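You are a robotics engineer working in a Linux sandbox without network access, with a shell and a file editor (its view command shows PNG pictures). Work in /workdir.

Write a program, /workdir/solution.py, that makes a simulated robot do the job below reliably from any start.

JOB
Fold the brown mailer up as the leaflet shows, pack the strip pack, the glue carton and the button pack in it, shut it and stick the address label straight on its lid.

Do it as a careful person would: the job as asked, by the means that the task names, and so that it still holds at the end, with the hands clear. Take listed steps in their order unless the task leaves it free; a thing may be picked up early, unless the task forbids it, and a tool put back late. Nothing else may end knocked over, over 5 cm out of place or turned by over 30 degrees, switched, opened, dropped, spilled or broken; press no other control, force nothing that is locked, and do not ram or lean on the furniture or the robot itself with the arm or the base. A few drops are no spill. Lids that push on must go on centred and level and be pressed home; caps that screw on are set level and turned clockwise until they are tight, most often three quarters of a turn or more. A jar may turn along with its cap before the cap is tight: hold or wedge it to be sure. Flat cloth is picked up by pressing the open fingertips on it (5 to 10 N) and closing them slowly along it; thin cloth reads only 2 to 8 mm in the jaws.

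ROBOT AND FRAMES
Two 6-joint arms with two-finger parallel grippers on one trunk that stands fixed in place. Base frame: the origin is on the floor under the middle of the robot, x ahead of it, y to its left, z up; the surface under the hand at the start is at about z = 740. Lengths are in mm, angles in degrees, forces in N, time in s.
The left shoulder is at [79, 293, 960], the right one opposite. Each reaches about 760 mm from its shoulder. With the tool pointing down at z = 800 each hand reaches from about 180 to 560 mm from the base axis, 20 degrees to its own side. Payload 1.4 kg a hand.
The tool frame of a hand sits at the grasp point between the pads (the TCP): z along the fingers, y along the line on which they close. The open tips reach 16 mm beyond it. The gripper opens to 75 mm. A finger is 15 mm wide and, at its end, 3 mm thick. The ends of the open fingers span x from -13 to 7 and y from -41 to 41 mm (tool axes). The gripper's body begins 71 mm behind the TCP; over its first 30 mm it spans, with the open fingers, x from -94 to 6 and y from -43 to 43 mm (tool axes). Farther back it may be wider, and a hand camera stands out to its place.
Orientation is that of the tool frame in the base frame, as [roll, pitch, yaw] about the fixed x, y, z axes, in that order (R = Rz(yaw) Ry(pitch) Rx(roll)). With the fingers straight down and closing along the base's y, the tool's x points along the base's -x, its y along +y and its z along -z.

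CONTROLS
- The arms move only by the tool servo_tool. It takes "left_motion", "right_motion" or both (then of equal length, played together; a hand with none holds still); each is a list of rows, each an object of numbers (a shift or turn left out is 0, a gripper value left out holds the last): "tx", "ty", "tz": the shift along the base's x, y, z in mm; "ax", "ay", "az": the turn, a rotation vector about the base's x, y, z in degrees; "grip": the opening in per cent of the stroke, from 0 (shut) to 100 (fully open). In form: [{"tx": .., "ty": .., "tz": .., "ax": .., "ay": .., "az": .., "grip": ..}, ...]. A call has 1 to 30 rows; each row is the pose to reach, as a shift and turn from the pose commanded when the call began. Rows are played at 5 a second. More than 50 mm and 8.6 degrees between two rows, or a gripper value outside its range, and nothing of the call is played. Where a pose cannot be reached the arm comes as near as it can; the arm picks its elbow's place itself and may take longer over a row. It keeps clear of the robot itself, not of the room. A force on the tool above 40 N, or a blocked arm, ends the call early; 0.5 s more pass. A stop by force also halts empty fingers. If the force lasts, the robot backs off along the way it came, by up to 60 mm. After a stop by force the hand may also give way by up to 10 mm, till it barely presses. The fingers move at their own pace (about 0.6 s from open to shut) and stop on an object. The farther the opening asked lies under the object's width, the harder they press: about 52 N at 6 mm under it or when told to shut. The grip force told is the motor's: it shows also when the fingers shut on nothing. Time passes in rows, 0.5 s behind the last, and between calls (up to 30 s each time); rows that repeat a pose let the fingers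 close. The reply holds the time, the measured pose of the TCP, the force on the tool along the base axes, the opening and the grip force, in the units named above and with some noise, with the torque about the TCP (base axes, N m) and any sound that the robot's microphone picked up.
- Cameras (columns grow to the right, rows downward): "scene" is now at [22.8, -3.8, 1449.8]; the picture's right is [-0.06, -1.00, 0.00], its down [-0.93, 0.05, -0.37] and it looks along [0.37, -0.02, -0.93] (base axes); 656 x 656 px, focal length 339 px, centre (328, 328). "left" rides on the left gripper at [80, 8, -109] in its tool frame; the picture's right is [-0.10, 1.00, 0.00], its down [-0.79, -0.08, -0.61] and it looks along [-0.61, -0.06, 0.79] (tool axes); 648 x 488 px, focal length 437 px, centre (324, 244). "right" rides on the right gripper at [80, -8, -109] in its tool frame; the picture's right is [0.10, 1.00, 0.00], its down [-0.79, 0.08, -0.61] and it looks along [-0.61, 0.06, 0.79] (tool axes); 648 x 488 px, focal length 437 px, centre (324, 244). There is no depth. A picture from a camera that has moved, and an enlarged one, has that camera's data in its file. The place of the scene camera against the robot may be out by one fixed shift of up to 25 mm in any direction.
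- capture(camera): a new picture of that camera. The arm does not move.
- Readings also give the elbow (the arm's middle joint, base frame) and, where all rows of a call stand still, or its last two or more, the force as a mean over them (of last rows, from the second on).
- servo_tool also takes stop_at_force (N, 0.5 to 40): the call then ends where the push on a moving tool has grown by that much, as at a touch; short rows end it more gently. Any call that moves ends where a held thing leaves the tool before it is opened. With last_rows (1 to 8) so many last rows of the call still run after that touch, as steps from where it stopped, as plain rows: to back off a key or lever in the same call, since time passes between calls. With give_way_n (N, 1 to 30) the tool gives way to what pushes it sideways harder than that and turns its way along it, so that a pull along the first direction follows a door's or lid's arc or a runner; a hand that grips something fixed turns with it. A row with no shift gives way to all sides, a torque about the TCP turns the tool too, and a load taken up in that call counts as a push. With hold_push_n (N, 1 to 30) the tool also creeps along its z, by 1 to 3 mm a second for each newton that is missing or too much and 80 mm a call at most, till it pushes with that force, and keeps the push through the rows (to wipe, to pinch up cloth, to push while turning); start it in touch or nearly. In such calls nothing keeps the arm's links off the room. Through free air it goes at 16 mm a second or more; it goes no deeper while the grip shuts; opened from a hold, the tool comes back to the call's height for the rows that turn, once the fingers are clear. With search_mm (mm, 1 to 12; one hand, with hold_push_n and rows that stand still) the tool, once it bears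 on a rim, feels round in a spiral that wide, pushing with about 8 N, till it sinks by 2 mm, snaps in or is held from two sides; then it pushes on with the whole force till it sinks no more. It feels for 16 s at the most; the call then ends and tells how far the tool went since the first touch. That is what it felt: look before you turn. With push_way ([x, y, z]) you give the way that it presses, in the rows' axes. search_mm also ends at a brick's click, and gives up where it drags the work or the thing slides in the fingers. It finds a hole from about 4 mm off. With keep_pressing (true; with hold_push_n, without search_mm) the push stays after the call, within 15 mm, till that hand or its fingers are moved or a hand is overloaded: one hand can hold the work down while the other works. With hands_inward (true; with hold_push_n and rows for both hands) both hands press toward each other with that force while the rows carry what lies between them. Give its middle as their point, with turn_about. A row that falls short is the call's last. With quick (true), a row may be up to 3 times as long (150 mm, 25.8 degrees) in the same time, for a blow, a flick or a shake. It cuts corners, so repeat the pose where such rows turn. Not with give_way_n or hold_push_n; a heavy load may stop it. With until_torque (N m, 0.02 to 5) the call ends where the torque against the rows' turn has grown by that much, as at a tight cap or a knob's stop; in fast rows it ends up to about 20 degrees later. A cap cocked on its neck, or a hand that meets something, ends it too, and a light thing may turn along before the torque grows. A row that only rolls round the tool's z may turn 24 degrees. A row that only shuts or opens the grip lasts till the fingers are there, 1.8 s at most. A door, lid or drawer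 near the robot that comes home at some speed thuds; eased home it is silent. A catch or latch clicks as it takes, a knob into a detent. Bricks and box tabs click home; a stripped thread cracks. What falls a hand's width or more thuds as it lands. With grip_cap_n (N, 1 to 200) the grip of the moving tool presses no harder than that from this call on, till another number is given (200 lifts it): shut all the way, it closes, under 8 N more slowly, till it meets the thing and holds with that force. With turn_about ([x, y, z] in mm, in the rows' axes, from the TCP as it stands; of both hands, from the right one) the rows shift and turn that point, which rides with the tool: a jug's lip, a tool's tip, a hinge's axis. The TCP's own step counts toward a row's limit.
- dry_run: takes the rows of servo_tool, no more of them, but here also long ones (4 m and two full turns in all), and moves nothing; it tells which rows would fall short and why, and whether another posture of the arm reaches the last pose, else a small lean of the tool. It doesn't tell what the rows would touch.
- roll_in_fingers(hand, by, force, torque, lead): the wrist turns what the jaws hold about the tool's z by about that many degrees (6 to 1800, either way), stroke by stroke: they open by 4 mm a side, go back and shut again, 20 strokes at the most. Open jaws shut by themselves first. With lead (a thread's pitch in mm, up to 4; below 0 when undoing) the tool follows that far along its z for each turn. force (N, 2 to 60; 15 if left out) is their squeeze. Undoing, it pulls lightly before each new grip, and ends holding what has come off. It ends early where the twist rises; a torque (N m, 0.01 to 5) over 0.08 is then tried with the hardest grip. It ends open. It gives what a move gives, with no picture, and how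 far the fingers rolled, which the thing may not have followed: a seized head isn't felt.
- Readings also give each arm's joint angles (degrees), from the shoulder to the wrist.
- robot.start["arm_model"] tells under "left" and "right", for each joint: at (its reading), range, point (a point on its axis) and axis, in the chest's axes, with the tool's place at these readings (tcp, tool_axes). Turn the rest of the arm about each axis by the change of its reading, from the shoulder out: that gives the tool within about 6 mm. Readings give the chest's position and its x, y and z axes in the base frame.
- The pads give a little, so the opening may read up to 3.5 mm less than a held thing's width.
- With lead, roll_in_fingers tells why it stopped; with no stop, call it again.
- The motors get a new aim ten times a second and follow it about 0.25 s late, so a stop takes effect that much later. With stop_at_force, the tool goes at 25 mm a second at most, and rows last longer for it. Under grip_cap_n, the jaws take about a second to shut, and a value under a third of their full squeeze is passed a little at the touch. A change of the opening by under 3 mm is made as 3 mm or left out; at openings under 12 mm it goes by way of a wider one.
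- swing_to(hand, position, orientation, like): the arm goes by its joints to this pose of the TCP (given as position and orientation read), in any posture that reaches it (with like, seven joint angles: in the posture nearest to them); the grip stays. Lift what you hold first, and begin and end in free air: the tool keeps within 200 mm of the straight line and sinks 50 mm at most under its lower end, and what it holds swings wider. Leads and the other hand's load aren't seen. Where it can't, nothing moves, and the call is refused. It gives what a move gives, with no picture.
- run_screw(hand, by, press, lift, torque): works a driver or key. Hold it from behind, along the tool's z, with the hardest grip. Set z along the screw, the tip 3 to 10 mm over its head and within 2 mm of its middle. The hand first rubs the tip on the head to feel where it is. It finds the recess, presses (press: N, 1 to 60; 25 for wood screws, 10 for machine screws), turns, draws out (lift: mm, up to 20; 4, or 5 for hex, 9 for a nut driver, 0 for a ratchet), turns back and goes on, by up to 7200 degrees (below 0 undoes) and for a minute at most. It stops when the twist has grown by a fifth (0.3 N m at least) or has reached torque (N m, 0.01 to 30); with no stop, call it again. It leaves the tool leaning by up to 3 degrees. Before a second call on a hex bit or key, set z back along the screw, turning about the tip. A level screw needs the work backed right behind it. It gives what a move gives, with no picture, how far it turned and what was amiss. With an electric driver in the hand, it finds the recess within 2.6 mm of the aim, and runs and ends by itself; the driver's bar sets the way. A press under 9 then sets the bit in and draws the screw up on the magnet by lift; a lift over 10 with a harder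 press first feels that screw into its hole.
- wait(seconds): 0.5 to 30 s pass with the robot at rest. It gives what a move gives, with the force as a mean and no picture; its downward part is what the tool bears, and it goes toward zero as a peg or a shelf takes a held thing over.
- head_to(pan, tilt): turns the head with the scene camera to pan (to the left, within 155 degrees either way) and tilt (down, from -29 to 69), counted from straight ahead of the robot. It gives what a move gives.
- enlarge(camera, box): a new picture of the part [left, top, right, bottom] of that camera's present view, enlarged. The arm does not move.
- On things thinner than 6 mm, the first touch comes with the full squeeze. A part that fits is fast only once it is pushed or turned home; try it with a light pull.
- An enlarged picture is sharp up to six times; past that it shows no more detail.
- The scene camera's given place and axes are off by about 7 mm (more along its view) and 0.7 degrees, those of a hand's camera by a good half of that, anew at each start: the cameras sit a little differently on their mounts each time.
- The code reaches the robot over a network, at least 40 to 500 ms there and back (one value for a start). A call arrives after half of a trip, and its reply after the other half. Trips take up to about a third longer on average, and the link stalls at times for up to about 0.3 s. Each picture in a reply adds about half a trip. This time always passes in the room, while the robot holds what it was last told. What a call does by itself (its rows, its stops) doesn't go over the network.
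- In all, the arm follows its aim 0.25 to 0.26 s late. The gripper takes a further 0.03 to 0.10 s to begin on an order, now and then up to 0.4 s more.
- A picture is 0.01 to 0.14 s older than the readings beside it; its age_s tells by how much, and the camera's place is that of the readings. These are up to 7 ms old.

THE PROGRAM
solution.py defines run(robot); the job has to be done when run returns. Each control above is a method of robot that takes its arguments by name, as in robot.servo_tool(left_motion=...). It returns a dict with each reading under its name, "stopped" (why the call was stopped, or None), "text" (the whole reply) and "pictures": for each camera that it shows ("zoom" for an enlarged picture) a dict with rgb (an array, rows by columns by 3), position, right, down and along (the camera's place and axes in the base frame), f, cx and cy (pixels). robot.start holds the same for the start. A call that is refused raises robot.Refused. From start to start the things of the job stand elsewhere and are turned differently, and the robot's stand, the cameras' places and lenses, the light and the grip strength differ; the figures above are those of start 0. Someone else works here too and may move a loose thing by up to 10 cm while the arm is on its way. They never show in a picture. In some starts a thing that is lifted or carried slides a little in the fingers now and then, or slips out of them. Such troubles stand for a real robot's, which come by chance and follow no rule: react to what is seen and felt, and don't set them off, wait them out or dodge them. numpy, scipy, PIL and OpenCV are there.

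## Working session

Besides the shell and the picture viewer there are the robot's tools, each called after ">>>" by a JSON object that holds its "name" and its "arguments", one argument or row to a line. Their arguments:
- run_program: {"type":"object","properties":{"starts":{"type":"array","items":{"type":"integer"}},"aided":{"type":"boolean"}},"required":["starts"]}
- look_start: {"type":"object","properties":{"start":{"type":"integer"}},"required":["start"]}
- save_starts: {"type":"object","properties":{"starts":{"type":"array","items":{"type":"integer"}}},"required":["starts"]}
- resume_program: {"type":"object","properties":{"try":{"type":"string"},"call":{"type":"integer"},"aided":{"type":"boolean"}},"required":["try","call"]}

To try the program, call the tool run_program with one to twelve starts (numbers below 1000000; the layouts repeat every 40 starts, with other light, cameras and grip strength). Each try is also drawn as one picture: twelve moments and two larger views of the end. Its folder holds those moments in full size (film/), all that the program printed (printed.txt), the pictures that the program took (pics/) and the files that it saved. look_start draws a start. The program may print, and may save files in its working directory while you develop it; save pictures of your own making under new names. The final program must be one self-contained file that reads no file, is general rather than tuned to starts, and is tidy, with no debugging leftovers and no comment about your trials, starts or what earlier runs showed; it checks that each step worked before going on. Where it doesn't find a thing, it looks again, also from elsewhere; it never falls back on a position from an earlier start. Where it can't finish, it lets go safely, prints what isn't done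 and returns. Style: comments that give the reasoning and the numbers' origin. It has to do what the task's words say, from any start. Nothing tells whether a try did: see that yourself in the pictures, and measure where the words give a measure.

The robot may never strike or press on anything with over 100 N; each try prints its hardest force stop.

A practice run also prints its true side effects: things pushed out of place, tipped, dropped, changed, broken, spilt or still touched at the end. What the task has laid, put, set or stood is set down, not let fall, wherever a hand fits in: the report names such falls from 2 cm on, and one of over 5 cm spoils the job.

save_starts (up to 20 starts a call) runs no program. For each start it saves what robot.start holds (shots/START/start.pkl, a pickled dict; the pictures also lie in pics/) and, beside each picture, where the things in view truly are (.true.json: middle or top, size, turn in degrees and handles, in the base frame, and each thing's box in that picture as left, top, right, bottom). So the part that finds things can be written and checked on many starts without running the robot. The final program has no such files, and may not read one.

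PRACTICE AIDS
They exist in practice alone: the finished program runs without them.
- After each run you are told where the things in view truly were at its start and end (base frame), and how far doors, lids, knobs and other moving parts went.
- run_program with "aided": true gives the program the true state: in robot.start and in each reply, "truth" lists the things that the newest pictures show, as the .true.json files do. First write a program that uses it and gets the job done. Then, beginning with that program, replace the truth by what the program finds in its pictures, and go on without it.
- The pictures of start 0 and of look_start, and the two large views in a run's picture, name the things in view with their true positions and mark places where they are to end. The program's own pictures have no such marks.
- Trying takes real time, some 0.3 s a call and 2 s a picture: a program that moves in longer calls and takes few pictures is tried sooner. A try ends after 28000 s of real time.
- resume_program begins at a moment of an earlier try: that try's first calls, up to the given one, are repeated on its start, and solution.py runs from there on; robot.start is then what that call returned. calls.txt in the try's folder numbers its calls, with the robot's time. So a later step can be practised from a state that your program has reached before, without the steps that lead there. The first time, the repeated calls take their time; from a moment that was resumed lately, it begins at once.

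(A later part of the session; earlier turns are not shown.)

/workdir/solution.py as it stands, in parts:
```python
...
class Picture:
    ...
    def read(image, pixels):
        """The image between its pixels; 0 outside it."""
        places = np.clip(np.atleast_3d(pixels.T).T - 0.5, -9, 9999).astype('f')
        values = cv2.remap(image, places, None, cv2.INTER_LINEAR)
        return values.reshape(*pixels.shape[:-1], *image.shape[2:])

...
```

```bash
cd /workdir && cat src/h_plan.py src/k_job.py src/x_dev.py dev/g2.py mk.sh ed.py
```

```text
# ---------------------------------------------------------------- choosing where a step is done

class Rehearsal(Folder):
    """Goes through a step without the robot and notes, in the mailer's frame, where the hands go."""

    def __init__(self, rig, step):
        self.robot, self.reading, self.arms = None, rig.reading, rig.arms
        self.box, self.angles = np.eye(4), dict(rig.angles)
        self.hands = {}     # side: (pose, gap, force)
        self.notes = []     # (side, hands, angles)
        step(self)

    def pose(self, side):
        return self.hands[side][0]

    actual = pose

    def follow(self, side, poses, gap=None, force=(0, 0, 0)):
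        for pose, width, push in zip(poses, np.broadcast_to(gap, len(poses)), np.broadcast_to(force, (len(poses), 3))):
            self.hands[side] = (pose, self.hands[side][1] if width is None else width, push)
            # Poses near to one that is noted add nothing.
            if all(rows_needed(pose, hands[side][0], 30, 10) > 1 or norm(push - hands[side][2]) > 6
                   or hands.get(-side) is not self.hands.get(-side) for s, hands, _ in self.notes if s == side):
                self.notes.append((side, dict(self.hands), dict(self.angles)))

    def travel(self, side, goal, gap):
        self.follow(side, [goal], gap)

    def stay(self, side, gap=None, force=(0, 0, 0), rows=2):
        self.follow(side, [self.pose(side)], gap, force)

    def park(self, *sides):
        for side in sides:
            self.hands.pop(side, None)

    def skip(self, *_, **__):
        pass

    squeeze = look = expect = skip

    def gap(self, side):
        return self.hands[side][1]


class Planner(Folder):

    def margins(self, note, places):
        """For each place of the mailer, the millimetres to spare at this moment of a rehearsal."""
        side, hands, angles = note
        margins, true, ordered = {}, {}, {}
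        for s, (pose, gap, force) in hands.items():
            arm = self.arms[s]
            q, miss = arm.solve(places @ pose)
            wound = q + arm.wind(q, places[:, :3, :3] @ force)
            true[s], ordered[s] = arm.balls(q, gap), arm.balls(wound, gap, as_read=True)
            if s == side:
                # A degree counts like 3 mm. A nearly straight elbow is hard to steer.
                margins['joints'] = np.where(miss > 1, -10 - miss, 3 * np.minimum(
                    np.minimum(q - arm.limits[0] - (4, 4, 22, 4, 4, 4), arm.limits[1] - 4 - q).min(1),
                    np.minimum(wound - arm.limits[0], arm.limits[1] - wound).min(1) + 4))
        centres, radii = true[side]
        margins.update({name: gap - 10 for name, gap in self.surroundings(centres, radii).items()})
        wrist = (centres[:, -12:] - places[:, None, :3, 3]) @ places[:, :3, :3]
        margins['wrist'] = from_mailer(wrist, radii[-12:], angles)
        # The robot itself refuses commands that come too near its plate or its other arm.
        margins['commanded plate'] = from_plate(*ordered[side]) - 18
        if len(hands) == 2:
            margins['arm'] = between(*true.values()) - 10
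            margins['commanded arm'] = between(*ordered.values()) - 28
        return margins

    def spare(self, notes, places, least=-10):
        """The least margin of a whole rehearsal at each place; hopeless places drop out early."""
        spare = np.full(len(places), np.inf)
        for k in np.random.default_rng(0).permutation(len(notes)):
            alive = np.flatnonzero(spare > least)
            if len(alive):
                worst = np.min(list(self.margins(notes[k], places[alive]).values()), 0)
                spare[alive] = np.minimum(spare[alive], worst)
        return spare

    def clearance(self, places):
        """Of the mailer in these places from the things round it."""
        angles = self.angles if self.angles.get('back', 0) > 45 else {}
        points = np.vstack([carry(pose, at_height(along_edges(PANELS[name][3], 20)[0], 0))
                            for name, pose in panel_frames(np.eye(4), angles).items()])
        points = points @ places[:, :3, :3].transpose(0, 2, 1) + places[:, None, :3, 3]
        return np.min([np.hypot(on_map(distances, points), np.maximum(points[..., 2] - top, 0)).min(1)
                       for distances, top in self.obstacles.values()], 0)

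    def within_reach(self):
        """A grid of places round the mailer's, their clearance, and in how many steps over the grid
        the mailer can be slid there without touching anything."""
        x, y = self.box[:2, 3]
        turns = np.arange(-130, 131, 4) - 2
        turns = turns[(np.abs(yaw_of(self.box) + turns) < 36) | (turns * (yaw_of(self.box) + turns) <= 0)]
        xs, ys = (np.arange(-n, n + 1) * step for n, step in ((15, 10), (22, 15)))
        xs, ys = xs[np.abs(x + xs - 385) < 105], ys[np.abs(y + ys) < 270]
        xs, ys = np.union1d(xs, 0), np.union1d(ys, 0)
        places = np.array([[[flat(0, 0, yaw_of(self.box) + a)]] for a in turns]) + np.array(
            [[frame((x + dx, y + dy, 0)) - np.eye(4) for dy in ys] for dx in xs])
        clear = np.array([self.clearance(layer.reshape(-1, 4, 4)) for layer in places]).reshape(places.shape[:3])
        reached = (turns == 0)[:, None, None] & (xs == 0)[:, None] & (ys == 0)
        free = clear >= min(10, clear[reached][0])
        steps = np.where(reached, 0, np.inf)
        for count in range(1, 60):
            reached = binary_dilation(reached, np.ones((3, 3, 3))) & free
            steps[reached & np.isinf(steps)] = count
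        return places, clear, steps

    def choose(self, ways):
        """The way of doing a step and the mailer's place for it: (way, places to pass through)."""
        rehearsals = [Rehearsal(self, way).notes for way in ways]
        here = [self.spare(notes, self.box[None], -np.inf)[0] for notes in rehearsals]
        # The mailer drifts in some steps, so it needs room round it too.
        best = (min(max(here), self.clearance(self.box[None])[0] - 18) + 8, ways[np.argmax(here)], None); self.why=(int(best[0]-8),)
        if best[0] < 11:
            places, clear, steps = self.within_reach()
            sparse = np.zeros(steps.shape, bool)
            sparse[::2, ::2, ::2] = True
            cells = np.argwhere(sparse & np.isfinite(steps) & (np.abs(places[..., 1, 0]) < sin(34)))
            index = tuple(cells.T)
            # Short ways are better, and so is the middle, where most steps can be done.
            cost = (0.2 * steps[index] + norm(places[index][:, :2, 3] - (400, 0), axis=1) / 40
                    + 10 * np.abs(places[index][:, 1, 0]))
            for way, notes in zip(ways, rehearsals):
                spare = np.minimum(self.spare(notes, places[index], max(best[0], -10)), clear[index] - 18)
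                score = np.minimum(spare, 18 + spare / 10) - cost + cost.min()
                if score.max() > best[0]:
                    best = (score.max(), way, cells[score.argmax()]); self.why=(int(max(here)),int(spare[score.argmax()]))
        route = []
        cell = best[2]
        while cell is not None and steps[tuple(cell)] > 0:
            route.insert(0, places[tuple(cell)])
            near = np.argwhere(steps == steps[tuple(cell)] - 1)
            near = near[np.abs(near - cell).max(1) == 1]
            cell = near[np.argmax(np.minimum(clear[tuple(near.T)], 30) - norm(near - np.argwhere(steps == 0), axis=1))]
        return best[1], route

    def bring(self, ways):
        """Choose the way of doing a step, and slide the mailer to where that can be done."""
        way, route = self.choose(ways)
        notes = Rehearsal(self, way).notes
        enough = min(10, self.spare(notes, route[-1][None], -np.inf)[0] - 8) if route else None
        for _ in range(8 if route else 0):
            # Straight legs of 110 mm and 30 degrees at most, as far along the route as is free.
            least = min(10, *self.clearance(np.array([self.box, *route]))) - 3
            for k, goal in enumerate(route[1:]):
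                leg = np.array([blend(self.box, goal, share) for share in np.linspace(0, 1, 8)])
                if rows_needed(self.box, goal, 110, 30) > 1 or self.clearance(leg).min() < least:
                    route = route[k:]
                    break
            else:
                route = route[-1:]
            in_hand = [s for s in SIDES if self.rolled(s) and self.angles.get('lid', 0) < 30]
            self.shift(in_hand, route[0]) if in_hand else self.drag(route[0])
            self.park(*SIDES)
            self.look(); print('   leg',np.r_[route[0][:2,3],yaw_of(route[0])],np.r_[self.box[:2,3],yaw_of(self.box)])
            if len(route) == 1 and (rows_needed(self.box, route[0], 9, 3) <= 1
                                    or self.spare(notes, self.box[None], -np.inf)[0] > enough):
                break
        return way

    def shift(self, sides, goal):
        """Slide the mailer by a rolled wall."""
        def spare(grip):
            notes = Rehearsal(self, lambda rig: rig.take_wall(*grip)).notes
            return self.spare(notes, np.array([self.box, goal]), -np.inf).min()

        s, forward, u = max(((s, *how) for s in sides for how in ((22, -5), (35, -15))), key=spare)
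        self.take_wall(s, forward, u)
        grip, self.box = inv(self.box) @ self.pose(s), goal
        self.line(s, goal @ grip, 12)
        self.leave_wall(s)

    def drag(self, goal, press=10):
        """Slide the mailer under the fingertips of both hands, on the spots that suit best."""
        # The card follows the fingers only after some 8 mm, and then by nine tenths of their way.
        count = rows_needed(self.box, goal, 8, 2.5)
        shares = np.linspace(0, 1.1 + 1 / count, count + 2)
        self.angles['tilt'] = 0
        way = [blend(self.box, goal, share) for share in shares]
        top = 74 if self.angles.get('lid', 0) > 80 else CARD
        level = [(pose, PANELS[name][3]) for name, pose in panel_frames(np.eye(4), self.angles).items()
                 if abs(pose[2, 2]) > cos(6)]

        def on_card(place, point):
            around = carry(inv(place), point) + at_height(rectangle(24, 24), 0)
            return np.min([slab_distance(*panel, CARD, around) for panel in level], 0).max() < 5

        def fingertip(side, point):
            forward = ramp(point[0], (380, 10), (620, 40))
            return mirrored(side, tool(point * (1, side, 1), lean(5, forward), (-0.3, 1, 0)))

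        spots = np.array([(u, s * v, top) for u in (-100, -30, 0, 105, 205) for v in (60, 150, 220) for s in SIDES
                          if on_card(self.box, carry(self.box, (u, s * v, top)))
                          and on_card(goal, carry(way[-1], (u, s * v, top)))])
        worth, balls = {}, {}
        for side, arm in self.arms.items():
            worth[side] = np.full(len(spots), 25.0)
            for place, fingers in ((self.box, self.box), (goal, way[-1])):
                poses = np.array([fingertip(side, point) for point in carry(fingers, spots)])
                notes = [(side, {side: (inv(place) @ pose, 0, np.array([0, 0, -press]))}, self.angles) for pose in poses]
                centres, radii = balls[side, place is goal] = arm.balls(arm.solve(poses)[0], 0)
                # All of the hand but its fingertips must be clear of the mailer as well.
                worth[side] = np.min([worth[side], [self.spare([note], place[None], -np.inf)[0] for note in notes],
                                      from_mailer(carry(inv(place), centres[:, radii > 5]), radii[radii > 5], self.angles) - 3], 0)
        pairs = np.array(list(product(range(len(spots)), repeat=2)))
        apart = np.min([between(*((balls[side, end][0][picks], radii) for side, picks in zip(SIDES, pairs.T)))
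                        for end in (False, True)], 0)
        # Spots far apart steer the turn best.
        score = (np.min([worth[LEFT][pairs[:, 0]], worth[RIGHT][pairs[:, 1]], apart - 45], 0)
                 + np.minimum(norm(spots[pairs[:, 0]] - spots[pairs[:, 1]], axis=1), 300) / 30)
        self.expect(len(spots) and score.max() > 0, 'the hands cannot reach the mailer to slide it')
        paths = [[fingertip(side, carry(place, spot)) for place in way]
                 for side, spot in zip(SIDES, spots[pairs[score.argmax()]])]; print('   spots',spots[pairs[score.argmax()]].ravel(),int(score.max()))
        for side, path in zip(SIDES, paths):
            self.travel(side, raised(path[0], 45), 0)
            self.line(side, path[0], 8)
            self.stay(side, force=(0, 0, -press))
        # The table's friction is about 0.45.
        forces = [[press * (0.45 * unit((path[-1] - path[0])[:3, 3]) - (0, 0, 1))] for path in paths]
        self.play(SIDES, [self.arms[side].solve(path[1:])[0] for side, path in zip(SIDES, paths)], force=forces)
        self.box = goal
        self.play(SIDES, [self.arms[side].solve([raised(path[-1], z) for z in (0, 10, 20, 35)])[0]
                          for side, path in zip(SIDES, paths)])


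# ---------------------------------------------------------------- the job

def ways(step, *choices):
    """Every way of calling a step with one value from each of the choices."""
    return [partial(lambda values, rig: step(rig, *values), values) for values in product(*choices)]


class Job(Planner):

    def withdraw(self):
        """After a mishap: let go, and back away along the fingers and upward."""
        for side, arm in self.arms.items():
            if self.pose(side)[2, 3] < TABLE + 250 and rows_needed(self.pose(side), self.parked(side), 60, 30) > 1:
                try:
                    self.stay(side, gap=max(self.gap(side), 24), rows=3)
                    self.play(side, arm.solve([raised(backed(self.pose(side), 10 * k), 8 * k) for k in range(1, 7)])[0])
                except Failed as trouble:
                    print('While backing away:', trouble)

    def work(self, what, done, creases, step, *choices):
        """Do a step until the scene camera shows it done."""
        for _ in range(4):
            if done():
                return
            try:
                way = self.bring(ways(step, *choices)); print('==',self.reading['t'],what,way.args[0],self.why)
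                way(self)
            except Failed as trouble:
                print(f'{what}: {trouble}'); dev_trouble(self)
                self.withdraw()
            self.park(*SIDES)
            self.look(*creases)
        self.expect(done(), f'{what} did not work')

    def bend(self, name, least, step, *choices):
        self.work(f'Folding {name}', lambda: self.angles.get(name, 0) > least, [name], step, *choices)

    def start(self):
        self.calibrate(self.survey())
        self.picture()
        self.map_obstacles()

    def fold(self):
        twists = [(10, -28), (15, -45)]
        self.bend('back', 9, Folder.crease_back, SIDES, (15, 22))
        self.bend('front', 12, Folder.crease_front, SIDES, twists[:1], (0, 25))
        self.bend('back', 65, Folder.raise_lid, SIDES, twists, (0, 20), (4, 14))
        self.bend('front', 65, Folder.fold_front, SIDES, [(18, 57), (10, 75)], [72])
        for s, wall in product(SIDES, ('back', 'front')):
            self.bend((wall + ' ear', s), 65, Folder.fold_ear, [s], [wall])
        for s in SIDES:
            self.work('Rolling a side wall', lambda: self.rolled(s), [('outer', s), ('top', s), ('inner', s)],
                      Folder.fold_side, [s], [(66, 36)], (8, 20))

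    def close(self):
        for s in SIDES:
            self.bend(('wing', s), 80, Folder.fold_wing, [s])
        self.bend('tuck', 30, Folder.fold_tuck, SIDES)
        self.bend('lid', 85, Folder.shut, SIDES)


# ================= development hooks (not part of the final program)
import pickle, os, re
JOB=[None]
np.set_printoptions(precision=1,suppress=True,linewidth=200)
TN={'front wall':'front','back wall':'back','lid':'lid','tuck flap':'tuck'}
for _s,_n in ((1,'left'),(-1,'right')):
    for _a,_b in (('front ear','front ear'),('back ear','back ear'),('lid wing','wing'),('outer wall','outer'),('wall top','top'),('inner wall','inner')): TN[_n+' '+_a]=(_b,_s)
def short(k): return k if isinstance(k,str) else 'LR'[k[1]<0]+''.join(w[:1 if ' ' in k[0] else 3] for w in k[0].split())
def truth_state(truth):
    d={t['name'].replace('brown mailer','').strip():t for t in truth or []}; ang={TN[k]:t['now'] for k,t in d.items() if k in TN}
    A=[];B=[]
    if '' in d: A.append((0,0)); B.append(d['']['centre'][:2])
    for k,t in d.items():
        if k in TN and PANELS[TN[k]][0]=='floor': A.append(PANELS[TN[k]][1]); B.append(t['pivot'][:2])
    if len(A)<2: return None,ang,d
    A=np.array(A,float)@[1,1j]; B=np.array(B,float)@[1,1j]; r=np.sum((B-B.mean())*np.conj(A-A.mean())); r/=abs(r); c=B.mean()-r*A.mean()
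    return flat(c.real,c.imag,np.degrees(np.angle(r))),ang,d
def tell(job,label='',side=None,off=(2,0,16)):
    if type(job.robot).__name__ in('Fake','NoneType'): return
    M,ang,d=truth_state(job.reading.get('truth')); last=job.__dict__.setdefault('told',{}); s=''
    if side: s=str(job.box[:3,:3].T@(carry(job.actual(side),off)-carry(job.pose(side),off)))
    if job.holder: s+=' F%.0f'%norm(job.reading[job.arms[job.holder[0]].name+'_force'])
    if M is not None:
        p=np.r_[M[:2,3],yaw_of(M),d.get('',{}).get('tilt',0)]
        if np.abs(p-last.get('p',1e3)).max()>1: s+=' box'+str(p); last['p']=p
    for k,a in ang.items():
        if abs(a-last.get(k,0))>1.5: s+=' %s=%.0f'%(short(k),a); last[k]=a
    TELL.append('%.0f %s %s'%(job.reading['t'],label,s))
STATES={}; BIG={}
def keep(job):
    JOB[0]=job
    if 't' in job.reading:
        st={k:v for k,v in job.__dict__.items() if k not in('robot','reading','overview','obstacles') and not callable(v)}
        big=(job.__dict__.get('overview'),dict(job.obstacles)); key=(id(big[0]),*[id(v) for v in big[1].values()]); BIG.setdefault(key,big)
        STATES[job.reading['t']]=(pickle.dumps(st),BIG[key])
def _play(self,*a,_p=Rig.play,**k):
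    "play" in self.__dict__ or keep(self)
    try: return _p(self,*a,**k)
    finally:
        "play" in self.__dict__ or keep(self)
Rig.play=_play
def _send(self,goals,_s=Rig.send,**k):
    od={s:a.ordered for s,a in self.arms.items()}
    try: return _s(self,goals,**k)
    finally:
        note_truth(self)
        if 'left_force' in self.reading: self.devi=[(od[s]-a.joints(self.reading)).round().astype(int).tolist() for s,a in self.arms.items()]+[np.round(self.reading[a.name+'_force']).astype(int).tolist() for a in self.arms.values()]
        for l in self.reading.get('text','').split('\n'):
            if re.search('sound|heard|click|thud|left the tool',l): TELL.append('  !! %s %s'%(self.reading['t'],l[:70]))
Rig.send=_send
def back(robot,run,t=None,cls=None):
    import glob
    S=pickle.load(open(glob.glob('/workdir/runs/%s*/states.pkl'%run)[0],'rb')); t=robot.start['t'] if type(robot).__name__!='Fake' else t or max(S)
    k=max(x for x in S if x<t+.2); assert t-k<2.5,(k,t)
    cls=cls or Job; job=cls.__new__(cls); job.__dict__.update(pickle.loads(S[k][0])); job.overview,job.obstacles=S[k][1][0],dict(S[k][1][1]); job.robot=robot; job.reading=robot.start; job.told={}; JOB[0]=job; return job
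import sys as _sys
for _c in [v for v in list(globals().values()) if isinstance(v,type) and v.__module__==__name__]:
    _c.__module__='sol'
_m=type(_sys)('sol'); _m.__dict__.update(globals()); _sys.modules['sol']=_m
def run(robot):
    import traceback
    try: trial(robot)
    except Exception as e:
        print('FAILED',repr(e),[f.lineno for f in traceback.extract_tb(e.__traceback__)][1:])
        if 'stopped' in repr(e): print(JOB[0].reading['stopped'],[l for l in JOB[0].reading['text'].split('\n') if not re.match(r'(left|right)_(pos|ori|ft|el|gr|fin)|chest|head|t:',l)])
    if JOB[0]: keep(JOB[0])
    pickle.dump(STATES,open('states.pkl','wb')); pickle.dump(LOOKS,open('looks.pkl','wb')); open('tell.txt','w').write('\n'.join(TELL)); print('cpu %.0f'%time.process_time())
def thing(job,name):
    for t in job.reading.get('truth') or []:
        if t['name']==name: return t
def told(job,name):
    t=thing(job,name); print('   ',name,t and (t['centre'],t['size'],t['yaw'],t.get('tilt'),t.get('foot_top_z')))
def zoom(job,point,half=45):
    if type(job.robot).__name__ in('Fake','NoneType'): return
    p=job.__dict__.get('scene') or job.robot.capture(camera='scene')['pictures']['scene']; job.scene={k:v for k,v in p.items() if k!='rgb'}
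    c=np.array([p['right'],p['down'],p['along']])@(np.array(point)-p['position']); u,v=c[:2]/c[2]*p['f']+[p['cx'],p['cy']]
    job.reading=dict(job.reading,truth=job.robot.enlarge(camera='scene',box=[int(u-half),int(v-half),int(u+half),int(v+half)]).get('truth'))
LOOKS=[]; TELL=[]
def note_truth(job):
    M,ang,d=truth_state(job.reading.get('truth')); T=job.__dict__.setdefault('true',dict(M=None,angles={},when={}))
    T['angles'].update(ang); T['when'].update({k:job.reading['t'] for k in ang})
    if M is None and '' in d:
        N=flat(*d['']['centre'][:2],d['']['yaw']+90)
        if T['M'] is None or rows_needed(T['M'],N,2.5,1.2)>1: M=N
    if M is not None: T['M']=M; T['tilt']=d.get('',{}).get('tilt',0)
def dev_trouble(job): print('   ',job.reading['t'],(job.reading.get('stopped') or '')[:75],job.__dict__.get('devi'),[l[:150] for l in job.reading.get('text','').split('\n') if 'short' in l][:1])
def _print(*a,_p=print):
    TELL.append(' '.join(map(str,a))); str(a[0]).startswith(('   ','==')) or _p(*a)
print=_print
def aided_look(job,*creases):
    if type(job.robot).__name__=='Fake': return
    pts=np.vstack([carry(F,at_height(PANELS[n][3],0)) for n,F in panel_frames(job.box,job.angles).items()])
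    pts=np.vstack([pts+(dx,dy,0) for dx in(-45,45) for dy in(-45,45)])
    got=[]; en=job.robot.enlarge
    class R:
        def enlarge(s,**k): got.append(en(**k)); return got[0]
    rb,job.robot=job.robot,R(); p=job.picture(around=pts); job.robot=rb
    job.reading=dict(job.reading,truth=got[0]['truth']); note_truth(job); M,ang=job.true['M'],job.true['angles']
    if not hasattr(job,'offset'): job.offset=job.box@inv(M)
    before=(job.box,dict(job.angles)); miss=[short(k) for k in creases if k not in ang]
    if M is not None: job.box=job.offset@M
    job.angles.update(ang); job.angles['tilt']=job.true['tilt']; shot=got[0]['pictures']['zoom']
    LOOKS.append(dict(t=job.reading['t'],creases=creases,before=before,box=job.box,angles=dict(job.angles),when=dict(job.true['when']),pose=p.pose,clear=cv2.imencode('.png',(255*p.clear).astype('u1'))[1],
        shot=dict(shot,rgb=cv2.imencode('.png',shot['rgb'])[1]),card=job.card,tilt=job.true['tilt']))
    print('   %.0f'%job.reading['t'],np.r_[job.box[:2,3],yaw_of(job.box)],' '.join('%s=%.0f'%(short(k),a) for k,a in ang.items() if abs(a-before[1].get(k,0))>3 or k in creases),'MISSING %s'%miss if miss or M is None else '')
Eyes.look=aided_look
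def trial(robot):
    job=back(robot,'073_start36'); job.look()
    for s in SIDES:
        job.work('Rolling a side wall', lambda: job.rolled(s), [('outer', s), ('top', s), ('inner', s)], Folder.fold_side, [s], [(66, 36)], (8, 20))
cd /workdir; cat src/[a-w]_*.py src/x_dev.py dev/$1.py > solution.py
def sub(p,a,b,n=1):
    p='/workdir/src/'+p; s=open(p).read(); assert a in s,(p,a); open(p,'w').write(s.replace(a,b) if n==0 else s.replace(a,b,n))
def cut(p,a,b,new):
    p='/workdir/src/'+p; s=open(p).read(); i=s.index(a); j=s.index(b,i+1) if b else len(s); open(p,'w').write(s[:i]+new+s[j:])
```

```bash
cd /workdir && sh mk.sh g2 && python3 -c "import ast;ast.parse(open('solution.py').read())" && cat smoke2.py pipe.py tb.py lk.py rp.py tl.py
```

```text
__name__='x'; import sys; exec(open('/workdir/pipe.py').read())
for k in map(int,sys.argv[1:]):
    J=world(k,Job); J.actual=J.pose; J.reading=dict(J.reading); J.gap=lambda s:3; t=time.time()
    J.park(1,-1)
    try: J.fold(); J.close()
    except Failed as e: print('FAILED',e)
    print(k,time.time()-t)
__name__='x'; exec(open('/workdir/plan.py').read())
W=pickle.load(open('worlds.pkl','rb'))
def world(k,cls=None):
    w=W[k]; J=(cls or Planner)(Fake()); J.box=w['box']; J.board=w['board']; J.label=w['label']
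    J.keep_clear('board',footprint(w['board'],BOARD),766); J.keep_clear('feeder',footprint(w['label']@frame((33,0,0)),FEEDER)|footprint(w['label'],LABEL),815)
    J.keep_clear('leaflet',(GRID[...,0]>w['foot'])&(abs(GRID[...,1]-w['ly'][1]+205)<205)|(GRID[...,0]>900),1140); return J
if sys.argv[0]=='pipe.py':
  for k in map(int,sys.argv[2:]):
    J=world(k); out=[]; t=time.time()
    for name,step,*ch in PLAN[slice(*map(int,sys.argv[1].split(':')))] :
        L=ways(step,*ch); way,route=J.choose(L); v=list(product(*ch))[L.index(way)]
        if route: J.box=route[-1]
        out.append('%s%s %s%s'%(name[:7],'LR'[v[0]<0],J.why[-1],'@%d,%d,%d'%(*J.box[:2,3],yaw_of(J.box)) if route else ''))
        R=Rehearsal(J,way)
        if J.why[-1]<0: out[-1]+=str({k:v for k,v in why(J,R.notes,J.box).items() if v<0})
        J.angles=R.angles
    print(k,'%.0fs'%(time.time()-t),' | '.join(out),flush=True)
exec(open('/workdir/pipe.py').read())
def tab(step,angles,*choices,**k):
    J=Planner(Fake()); J.angles=angles
    for v in product(*choices):
        print(v); table(J,Rehearsal(J,lambda r:step(r,*v)).notes,**dict(dict(xs=range(320,481,40)),**k))
exec(open('/workdir/rp.py').read())
import glob
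def looks(run):
    L=pickle.load(open(glob.glob('runs/%s*/looks.pkl'%run)[0],'rb'))
    for l in L:
        l['shot']['rgb']=cv2.imdecode(l['shot']['rgb'],-1); l['clear']=cv2.imdecode(l['clear'],-1).astype('f')/255
    return L
def pic(l):
    p=Picture(l['shot']); p.pose=l['pose']; p.clear=l['clear']; return p
def overlay(l,box=None,angles=None,size=440,lines=True):
    p=pic(l); im=l['shot']['rgb'].copy()
    if lines:
      for n,F in panel_frames(l['box'] if box is None else box,l['angles'] if angles is None else angles).items():
        cv2.polylines(im,[((p.project(carry(F,at_height(PANELS[n][3],1.4)))-.5)*8).astype('i4')],True,(0,255,255),1,cv2.LINE_AA,3)
    k=size/max(im.shape); im=cv2.resize(im,None,fx=k,fy=k,interpolation=cv2.INTER_AREA); o=np.zeros((size,size,3),'u1'); o[:im.shape[0],:im.shape[1]]=im; return o
def sheet(ims,n=3):
    ims=list(ims); ims+=[0*ims[0]]*(-len(ims)%n); cv2.imwrite('v/m.png',np.vstack([np.hstack(ims[k:k+n]) for k in range(0,len(ims),n)])[...,::-1])
__name__='x'; import sys; exec(open('/workdir/pipe.py').read())
def at(run,t):
    J=back(Fake(),run,t); J.actual=J.pose; J.gap=lambda s:3; J.look=lambda *a:None; return J
import sys,glob
# tl.py RUN_startS [t0 t1]: summary lines, or all lines between two times
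import re
L=open(glob.glob('/workdir/runs/%s/tell.txt'%sys.argv[1])[0]).read().split('\n')
if len(sys.argv)==2: print('\n'.join(l[:150] for l in L if not re.match(r'\d|   spots|   leg|  !!',l)))
else:
    t=0
    for l in L:
        m=re.match(r'[ =!]*(\d+)',l); t=int(m[1]) if m else t
        if int(sys.argv[2])<=t<=int(sys.argv[3]): print(l[:140])
```

>>> {"name": "resume_program", "arguments": {
  "try": "073_start36",
  "call": 391,
  "aided": true
}}

```text
start 36: the program ran to its end; ended at 1508 s after 157 calls; force stops 0; side effects: none; picture: runs/077_start36/film.png
truly, at the start (base frame, mm): brown mailer middle [365.0, -1.0, 741.0], turned -83.0 degrees; strip pack middle [617.0, 342.0, 757.0], turned -90.0 degrees; brown mailer inside top [369.0, 0.0, 743.0], turned -83.0 degrees; glue carton middle [542.0, 343.0, 757.0], turned -90.0 degrees; button pack middle [467.0, 343.0, 757.0], turned -90.0 degrees; address label middle [374.0, -343.0, 815.0], turned -82.0 degrees; brown mailer right front ear middle [280.0, -147.0, 741.0], turned to -0.0 degrees (shut 90.0, open 0.0); brown mailer right outer wall middle [382.0, -145.0, 741.0], turned to 0.0 degrees (shut 90.0, open 0.0); brown mailer front wall middle [263.0, -13.0, 741.0], turned to 0.0 degrees (shut 90.0, open 0.0); brown mailer right wall top middle [387.0, -184.0, 741.0], turned to 0.0 degrees (shut 90.0, open 0.0); brown mailer right inner wall middle [391.0, -223.0, 741.0], turned to 0.0 degrees (shut 90.0, open 0.0); brown mailer right back ear middle [482.0, -123.0, 741.0], turned to 0.0 degrees (shut 90.0, open 0.0); brown mailer back wall middle [467.0, 11.0, 741.0], turned to -0.0 degrees (shut 90.0, open 0.0); brown mailer left front ear middle [248.0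, 121.0, 741.0], turned to -0.0 degrees (shut 90.0, open 0.0); label feeder middle [406.0, -338.0, 777.0], turned -82.0 degrees; brown mailer left outer wall middle [348.0, 143.0, 741.0], turned to 0.0 degrees (shut 90.0, open 0.0)
truly, at the end (base frame, mm): brown mailer middle [416.0, 32.0, 741.0], turned -69.0 degrees; strip pack middle [617.0, 342.0, 757.0], turned -90.0 degrees; brown mailer inside top [419.0, 34.0, 743.0], turned -69.0 degrees; glue carton middle [542.0, 343.0, 757.0], turned -90.0 degrees; button pack middle [467.0, 343.0, 757.0], turned -90.0 degrees; address label middle [374.0, -343.0, 815.0], turned -82.0 degrees; label feeder middle [406.0, -339.0, 777.0], turned -82.0 degrees; brown mailer left lid wing middle [447.0, 177.0, 879.0], turned to 1.4 degrees (shut 90.0, open 0.0); brown mailer left wall top middle [362.0, 176.0, 802.0], turned to 49.7 degrees (shut 90.0, open 0.0); brown mailer left inner wall middle [374.0, 143.0, 816.0], turned to 60.9 degrees (shut 90.0, open 0.0); brown mailer left outer wall middle [370.0, 155.0, 770.0], turned to 51.4 degrees (shut 90.0, open 0.0); order picking board middle [542.0, 343.0, 744.0], turned -90.0 degrees; brown mailer left front ear middle [334.0, 116.0, 784.0], turned to 84.8 degrees (shut 90.0, open 0.0); brown mailer right inner wall middle [494.0, -178.0, 743.0], turned to 0.8 degrees (shut 90.0, open 0.0); brown mailer right front ear middle [410.0, -90.0, 783.0], turned to 74.5 degrees (shut 90.0, open 0.0); brown mailer right wall top middle [481.0, -141.0, 742.0], turned to 0.9 degrees (shut 90.0, open 0.0)
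truly, parts that move: brown mailer right front ear turns from 90 (shut) to 0 (open) degrees: -0 at the start, -0 to 74.5 on the way, 74.5 at the end; brown mailer right outer wall turns from 90 (shut) to 0 (open) degrees: 0 at the start, 0 to 0.1 on the way, 0 at the end; brown mailer front wall turns from 90 (shut) to 0 (open) degrees: 0 at the start, 0 to 91.6 on the way, 75.2 at the end; brown mailer right wall top turns from 90 (shut) to 0 (open) degrees: 0 at the start, 0 to 0.9 on the way, 0.9 at the end; brown mailer right inner wall turns from 90 (shut) to 0 (open) degrees: 0 at the start, 0 to 0.8 on the way, 0.8 at the end; brown mailer right back ear turns from 90 (shut) to 0 (open) degrees: 0 at the start, 0 to 76.7 on the way, 76.7 at the end; brown mailer back wall turns from 90 (shut) to 0 (open) degrees: -0 at the start, -0 to 87.6 on the way, 83.9 at the end; brown mailer left front ear turns from 90 (shut) to 0 (open) degrees: -0 at the start, -0 to 124.5 on the way, 84.8 at the end
Rolling a side wall: the right arm cannot reach its work
Rolling a side wall: the right arm cannot reach its work
Rolling a side wall: the right arm cannot reach its work
Rolling a side wall: the hands cannot reach the mailer to slide it
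Rolling a side wall: the hands cannot reach the mailer to slide it
Rolling a side wall: the hands cannot reach the mailer to slide it
Rolling a side wall: the hands cannot reach the mailer to slide it
FAILED Failed('Rolling a side wall did not work') [1655, 1517, 398]
cpu 129
```

```bash
cd /workdir && python3 tl.py 077_start36 0 9999
```

```text
   1054 [471.1 -48.2  21.2]  
== 1054.1 Rolling a side wall (1, (66, 36), 8) (0,)
1074 gripped 2.4 [ 1.8 -1.6  0.2] box[472.  -41.3  21.6   0. ] Rfe=74 front=74 Rbe=77 back=79 Lfe=87 Rwin=-5
1086 ears [ 0.7 -0.5  0.6] F14 Lfe=123 Lbe=120 front=89
1090 off [-0.1 -0.4 -2.1] F16 Lfe=87 Lbe=86
Rolling a side wall: the right arm cannot reach its work
    1090.9  [[0, -2, -1, 2, -1, -1], [0, 1, 0, 0, 1, 1], [-1, -1, -6], [-3, -2, 1]] []
   1107 [476.2 -48.8  22.3] front=74 Lout=0 Linn=0 Ltop=-0 
   spots [-30.  220.    2.8   0.  -60.    2.8] 18
   1152 [490.1 -54.6  15.5]  
   leg [486.2 -48.8  14.3] [490.1 -54.6  15.5]
== 1151.8 Rolling a side wall (1, (66, 36), 20) (-23, 3)
1160 gripped 2.4 [ 1.7 -2.   0.4] box[491.9 -46.9  15.6   0. ] front=74 back=77
1171 ears [-0.3  0.2  1.4] F16 box[495.8 -47.   15.8   0. ] Lfe=124 Lbe=115 front=89
1174 off [-0.1 -1.8 -3.9] F16 Lfe=87 Lbe=86
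Rolling a side wall: the right arm cannot reach its work
    1175.8  [[-1, -2, -1, 1, -1, -1], [1, 0, 1, 0, 1, 1], [-1, -1, -5], [-1, -1, 2]] []
   1191 [497.4 -53.9  16. ] front=74 Lout=0 Linn=0 Ltop=-0 
== 1191.0 Rolling a side wall (1, (66, 36), 8) (-2,)
1210 gripped 2.4 [-0.2 -1.4  0.8] box[498.  -47.2  16.1   0. ] front=74
1220 ears [ 0.2 -0.7  1.3] F15 box[501.8 -47.2  16.1   0. ] Lfe=124 Lbe=116 front=89
1223 off [ 0.   1.1 -2.5] F14 Lfe=87 Lbe=86
Rolling a side wall: the right arm cannot reach its work
    1224.7  [[0, -2, -1, 1, 0, -1], [1, 1, 0, 0, 1, 1], [0, -2, -5], [-4, -2, 2]] []
   1240 [504.2 -54.9  16.8] front=74 Lout=0 Linn=0 Ltop=-0 
   spots [-30.  220.    2.8   0.  -60.    2.8] 15
   1283 [456.  -30.1  18.6]  
   leg [454.2 -24.9  20.8] [456.  -30.1  18.6]
== 1283.2 Rolling a side wall (1, (66, 36), 8) (-30, 9)
1292 gripped 2.4 [ 0.  -2.5  0.2] box[456.  -23.6  18.9   0. ] front=74
1303 ears [-0.7  0.3  0.2] F15 box[458.  -23.2  18.7   0. ] Lfe=123 Lbe=117 front=89
1306 off [ 0.5 -0.1  0.2] F16 Lfe=87 Lbe=86
1310 tipped [16.1 -1.7 -3.1] box[479.4 -13.8  19.2  18. ]
1311 settled [ 1.5 -2.4 -3.6] box[447.7 -24.4  18.8  19. ] front=91
1319 beside [-4.4  1.1 -3.6] back=74
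1321 under [-4.7  3.6 -3.4]
1324 down [-10.  -5.  -2.] F14 box[445.5 -24.8  19.2   0. ] Linn=3 Ltop=3 Lout=6
1326 load 0.5 [ 1.8 -2.3  2.1] F13 Linn=8 Ltop=9 Lout=19
1328 load 0.6 [2.6 0.7 0.3] F12 Linn=10 Ltop=10 Lout=36
1329 load 0.7 [ 2.4  1.7 -0.7] F12 Lout=52
1331 load 1.0 [ 1.   2.9 -1.7] F13 Linn=7 Ltop=8 Lout=69
1332 load 1.2 [0.3 1.7 0.5] F12 Linn=4 Ltop=5 Lfe=90 Lout=88 Lbe=89
1334 load 3.9 [-0.6  0.5  0.9] F12 Linn=11 Ltop=14 Lout=90 Lbe=92
1336 load 4.3 [-0.3  2.2 -0.1] F13 Ltop=28 Lbe=93
1337 load 4.2 [-0.5  2.6 -2.2] F13 Ltop=49 Lbe=97
1338 load 5.0 [-0.5  5.2  0.4] F11 Linn=20 Ltop=53
1342 eased [-3.   1.8 -5.9] F13 Linn=6 Ltop=32 Lout=38 Lfe=87 Lbe=86
1343 off [ 0.3 -3.   3.8] F13
   1343 [445.7 -31.4  18.7] Lout=39 Linn=6 Ltop=32 
1349 before [-4.7  1.4 -3.4] F11
1352 load 0.3 [-4.9  0.9 -7.9] F14
1354 load 0.3 [ 0.1  1.5 -7. ] F13 Lwin=3 Lbe=88
1355 load 0.5 [ 3.   1.1 -4.9] F12 Lwin=5
1358 back [-0.5 -0.6 -0.2] F11 Lwin=2 Lbe=86 back=88
1359 out [ 3.4 -1.3 -3.9] F13
1366 beside [-2.1  2.6 -2.7] F12
1368 v122 z102 [ 1.  -7.8  4.1] F13 Ltop=36 Lout=76 Lfe=89 Lbe=88
1370 v70 z97 [-0.5 -3.6 -4.4] F12 Ltop=62 Linn=13 Lout=90 Lbe=90
1373 v62 z56 [-2.5  1.5 -1.9] F13 Ltop=100 Linn=25
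1375 v78 z21 [-9.2  1.  -6.1] F12 Linn=62
1378 v101 z14 [-5.5 -1.   5.4] F13 box[446.  -26.4  18.9   0. ] Linn=110 Ltop=70
1380 gap 8.6 [-5.5 -1.   5.4] F14
1383 f8 [-5.9 -1.   4.9] F13
1384 f15 [-7.9 -0.   3.2] F13
1386 f22 [-9.5  3.5  1.2] F13
1389 open [ 0.4 -3.2  7.7] F14
1392 out [-2.  -0.6 -6.1] F13
   1406 [447.3 -32.5  17.8] Lout=90 Linn=110 Lbe=90 Ltop=69 
1435 gripped 8.4 [ 0.2  1.2 -1.9] front=89
   1448 [416.7  26.1  19.9] front=75 Lfe=85 Lout=51 Linn=61 Lbe=86 Ltop=50 
   leg [427.3  27.5  17.8] [416.7  26.1  19.9]
Rolling a side wall: the hands cannot reach the mailer to slide it
    1448.4  [[0, 1, 1, -1, -1, -1], [0, -1, 1, -1, 1, 0], [1, 0, 4], [2, 0, 1]] []
   1452 [416.7  26.1  19.9] Rout=0 Rtop=0 Rinn=1 
Rolling a side wall: the hands cannot reach the mailer to slide it
    1452.2  [[0, 1, 1, -1, -1, -1], [0, -1, 1, -1, 1, 0], [1, -1, 4], [2, -1, 1]] []
   1471 [416.7  26.1  19.9] Rout=0 Rtop=0 Rinn=1 
Rolling a side wall: the hands cannot reach the mailer to slide it
    1470.9  [[0, 1, 0, -1, -1, -1], [0, -1, 1, -1, 1, 0], [1, -1, 2], [2, -2, 1]] []
   1493 [416.7  26.1  19.9] Rout=0 Rtop=0 Rinn=1 
Rolling a side wall: the hands cannot reach the mailer to slide it
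    1493.3  [[0, 1, 0, -1, -1, -1], [0, -1, 1, -1, 1, 0], [-1, -1, 1], [2, -1, 0]] []
   1507 [416.7  26.1  19.9] Rout=0 Rtop=0 Rinn=1 
FAILED Failed('Rolling a side wall did not work') [1655, 1517, 398]
```

View /workdir/runs/077_start36/film.png

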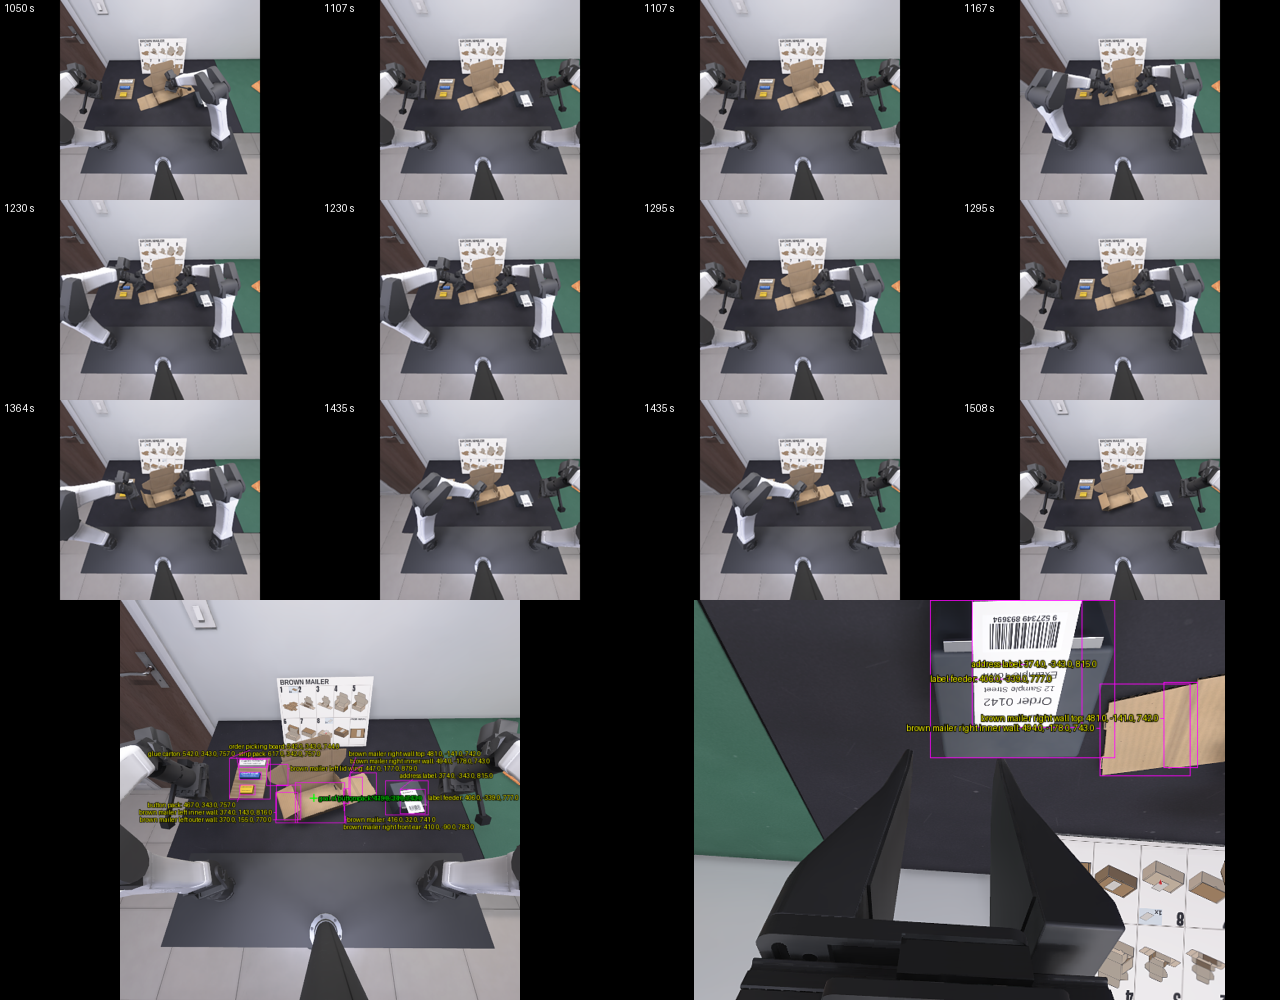

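```bash
cd /workdir && grep -n -E " 13(7|8)[0-9]\.[0-9]" runs/077_start36/calls.txt | cut -c1-120; for r in 046 050 054 055 056; do echo == $r; tail -n 14 runs/${r}_*/printed.txt | cut -c1-170; done; python3 tl.py 076_start36 0 9999 | grep -n -B6 -A8 "gap 8" | head -40
```

```text
509:509 1370.5 s servo_tool
510:510 1373.0 s servo_tool
511:511 1375.4 s servo_tool
512:512 1378.3 s servo_tool
513:513 1379.9 s servo_tool
514:514 1381.5 s servo_tool
515:515 1382.9 s servo_tool
516:516 1384.3 s servo_tool
517:517 1385.7 s servo_tool
518:518 1387.1 s servo_tool
519:519 1388.9 s servo_tool
== 046
503 start [-2.8 -2.8  1.2] box[412.2   7.2  -6.7   0. ] Linn=128 Lout=90 Lfe=90 Ltop=31 Lbe=90 Rfe=87 front=83 Rbe=85 back=84
505 leaned [-16.9  -0.1  -8.1] Ltop=35
508 gap 10.0 [-11.    0.   -6.9] box[413.4   6.6  -7.2   0. ] Linn=120 Ltop=58
511 z28 [-10.5   0.2  -6.9]
513 z22 [-9.8 -0.  -4.3] Ltop=59
514 z16 [-9.7 -0.   1.1]
516 z10 [-9.7 -0.   6.6] Linn=116 Ltop=63
517 f8 [-6.4, 0.9, 24.1] [-10.1  -0.1   5.8] Linn=113 Ltop=67
518 f14 [-3.4, -0.3, 28.4] [-14.    2.1   0. ] Linn=109 Ltop=71
520 f20 [-3.7, 0.2, 30.7] [-17.1   3.5  -2.4] Linn=106 Ltop=74
  !! 521.1 heard: click, click
521 f25 [-3.3, -0.9, 30.0] [-17.1   3.5  -3. ] Linn=100 Ltop=80
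525 open [-1.6 -6.   6.9] box[415.2   7.8  -9.    0. ] Linn=97 Ltop=82 front=88 back=88
528 out [ 2.2 -0.8  0.3]
== 050
505 off [-0.6 -1.4 -0.7] Ltop=29
== cp lifted 504.7
510 beside [-4.7 -0.7 -3.3] Lout=43
512 v141 [-4.8 -6.1 -1.7] Ltop=42 Linn=7 Lout=61
514 v92 [-11.6  -7.2  -8.7] box[412.3   6.6  -6.6   0. ] Ltop=48 Lout=90 Lfe=90 Lbe=90
516 v63 [-9.5  2.9 -7.3] Ltop=68 Linn=29 Lbe=92
518 v62 [-2.9 -7.1 -1.7] Ltop=77 Linn=41 front=84
520 v79 [-1.8 -2.6 -1. ] Linn=65 Ltop=87
522 v100 [-0.8 -3.9  5.5] Linn=96 Ltop=74 Lfe=92
  !! 525.5 heard: click, click
526 down [ 3.1 -0.4  7. ] Linn=100 Lbe=90 Ltop=81 Lfe=90 back=86
527 f10 [0.7, -1.3, 15.4] [1.9 0.2 4.9] front=88 back=88
530 open [ 3.6 -2.9  6.4]
532 out [ 2.7 -0.9  2.5]
== 054
608 v62 gap 74.8 F0 [-0.7  0.5 -6.1] box[410.   75.   -4.2   1. ] Ltop=82 Linn=99 Lout=90 Rtop=70 Lfe=90 Rinn=13 Lbe=90 Rout=90 Rfe=90 Rbe=90
610 v48 gap 75.1 F0 [-0.2  2.2 -5.6] Rtop=94
611 v50 gap 72.1 F0 [-0.4  5.9  0.3] Rinn=20 Rtop=100
613 v63 gap 52.4 F0 [-1.9  7.4 -2.1] Rinn=40
615 v80 gap 30.0 F1 [-2.   2.7 -1.6] Rinn=62
617 gap 23.2 F9 [-0.2  4.8  3.2] Rinn=80 Rtop=86
  !! 618.3 stopped in row 3 (right hand): the held thing left the tool; the comma
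620 gap 14.6 F14 [-0.4  4.3  4. ] Rinn=102 Rtop=72
  !! 621.6 stopped in row 3 (right hand): the held thing left the tool; the comma
623 gap 11.6 F1 [0.6 2.5 2.9] Rinn=110 Rtop=69
624 gap 8.6 F53 [-0.1  4.2  2.6]
626 gap 12.7 F0 [0.4 3.6 2.6] front=87
628 gap 29.7 F0 [0.4 3.6 2.6]
== 055
602 beside [-4.5 -1.6 -5.7] box[410.1  74.8  -4.1   1. ] Ltop=82 Linn=98 Lout=90 Lfe=90 Rinn=5 Lbe=90 Rtop=30 Rout=42 front=88
605 v90 [ 0.1  5.7 -3.2] Rtop=42 Rinn=6 Rout=88 Rfe=90
609 v50 [-1.9  3.6 -3.1] Rinn=25 Rtop=100 Rout=90 Rbe=90
612 v101 [1.1 4.9 6.2] box[411.   76.   -3.7   0. ] Rinn=110 Rtop=70
614 gap 8.6 [1.3 4.1 6.5]
617 leaned [-12.3   1.9  -7.8]
619 down [-8.3  0.6  0.6]
620 f10 [-1.0, 0.5, 17.7] [-9.8  1.9 -0.6]
622 f16 [-3.6, -2.1, 23.4] [-10.4   1.8  -2.6]
623 f22 [-4.1, -1.1, 27.4] [-15.3  -2.4 -10.5]
624 f28 [-5.1, -0.6, 26.8] [-15.5  -2.2 -10.6]
627 open [-5.1  3.2  2.4]
630 out [-0.1  1.8 -2.1]
635 end  back=88
== 056
616 gap 9.2 F9 [1.1 4.8 6.5] box[410.8  75.9  -3.7   0. ] Rout=90 Rinn=110 Ltop=81 Linn=99 Lout=90 Rfe=90 Lfe=90 Rtop=71 Rbe=90 front=88
617 gap 9.5 F10 [-0.3  4.8  4.2] Rinn=105 Rtop=75
619 gap 9.5 F10 [-2.9  4.   1.3] Rinn=100 Rtop=80
  !! 620.7 heard: click, click
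621 gap 10.0 F6 [-6.4  3.8 -6.2]
624 gap 29.7 F0 [-2.2  2.6 -1.9]
83-1471 v60 z77 [-2.1  9.4 -4.1] F13 Ltop=87 Linn=18
84-1472 v62 z56 [-1.6  6.8 -0.5] F12 Ltop=100 Linn=27
85-1474 v72 z38 [-0.8  2.6 -1.6] F13 Linn=48
86-1476 v78 z20 [-3.   0.7 -5. ] F12 Linn=63
87-1477 v86 z13 [-3.6 -6.   0.1] F13 Linn=65 Ltop=98
88-1480 v101 z11 [-1.3  0.4  2.3] F13 Linn=111 Ltop=69
89:1481 gap 8.9 [-0.8 -0.2  3.1] F13
90-1484 f8 [-1.7  0.6  2. ] F13
91-1486 f14 [-1.9  0.5  1.6] F13
92-1487 f20 [-3.8  3.1 -0.4] F12 Linn=109 Ltop=71
93-1490 open [1.6 1.4 2.3] F13 Linn=103 Ltop=76
94-1493 out [-3.1  6.1 -5.4] F13
95-   1508 [460.6 -37.8  21.4] Lout=90 Linn=102 Lbe=90 Ltop=77 
96-1534 gripped 8.6 [-3.3  3.  -0.6] box[459.3 -29.6  21.8   0. ] front=88
97-   1547 [430.4  64.6  -2.5]  
```

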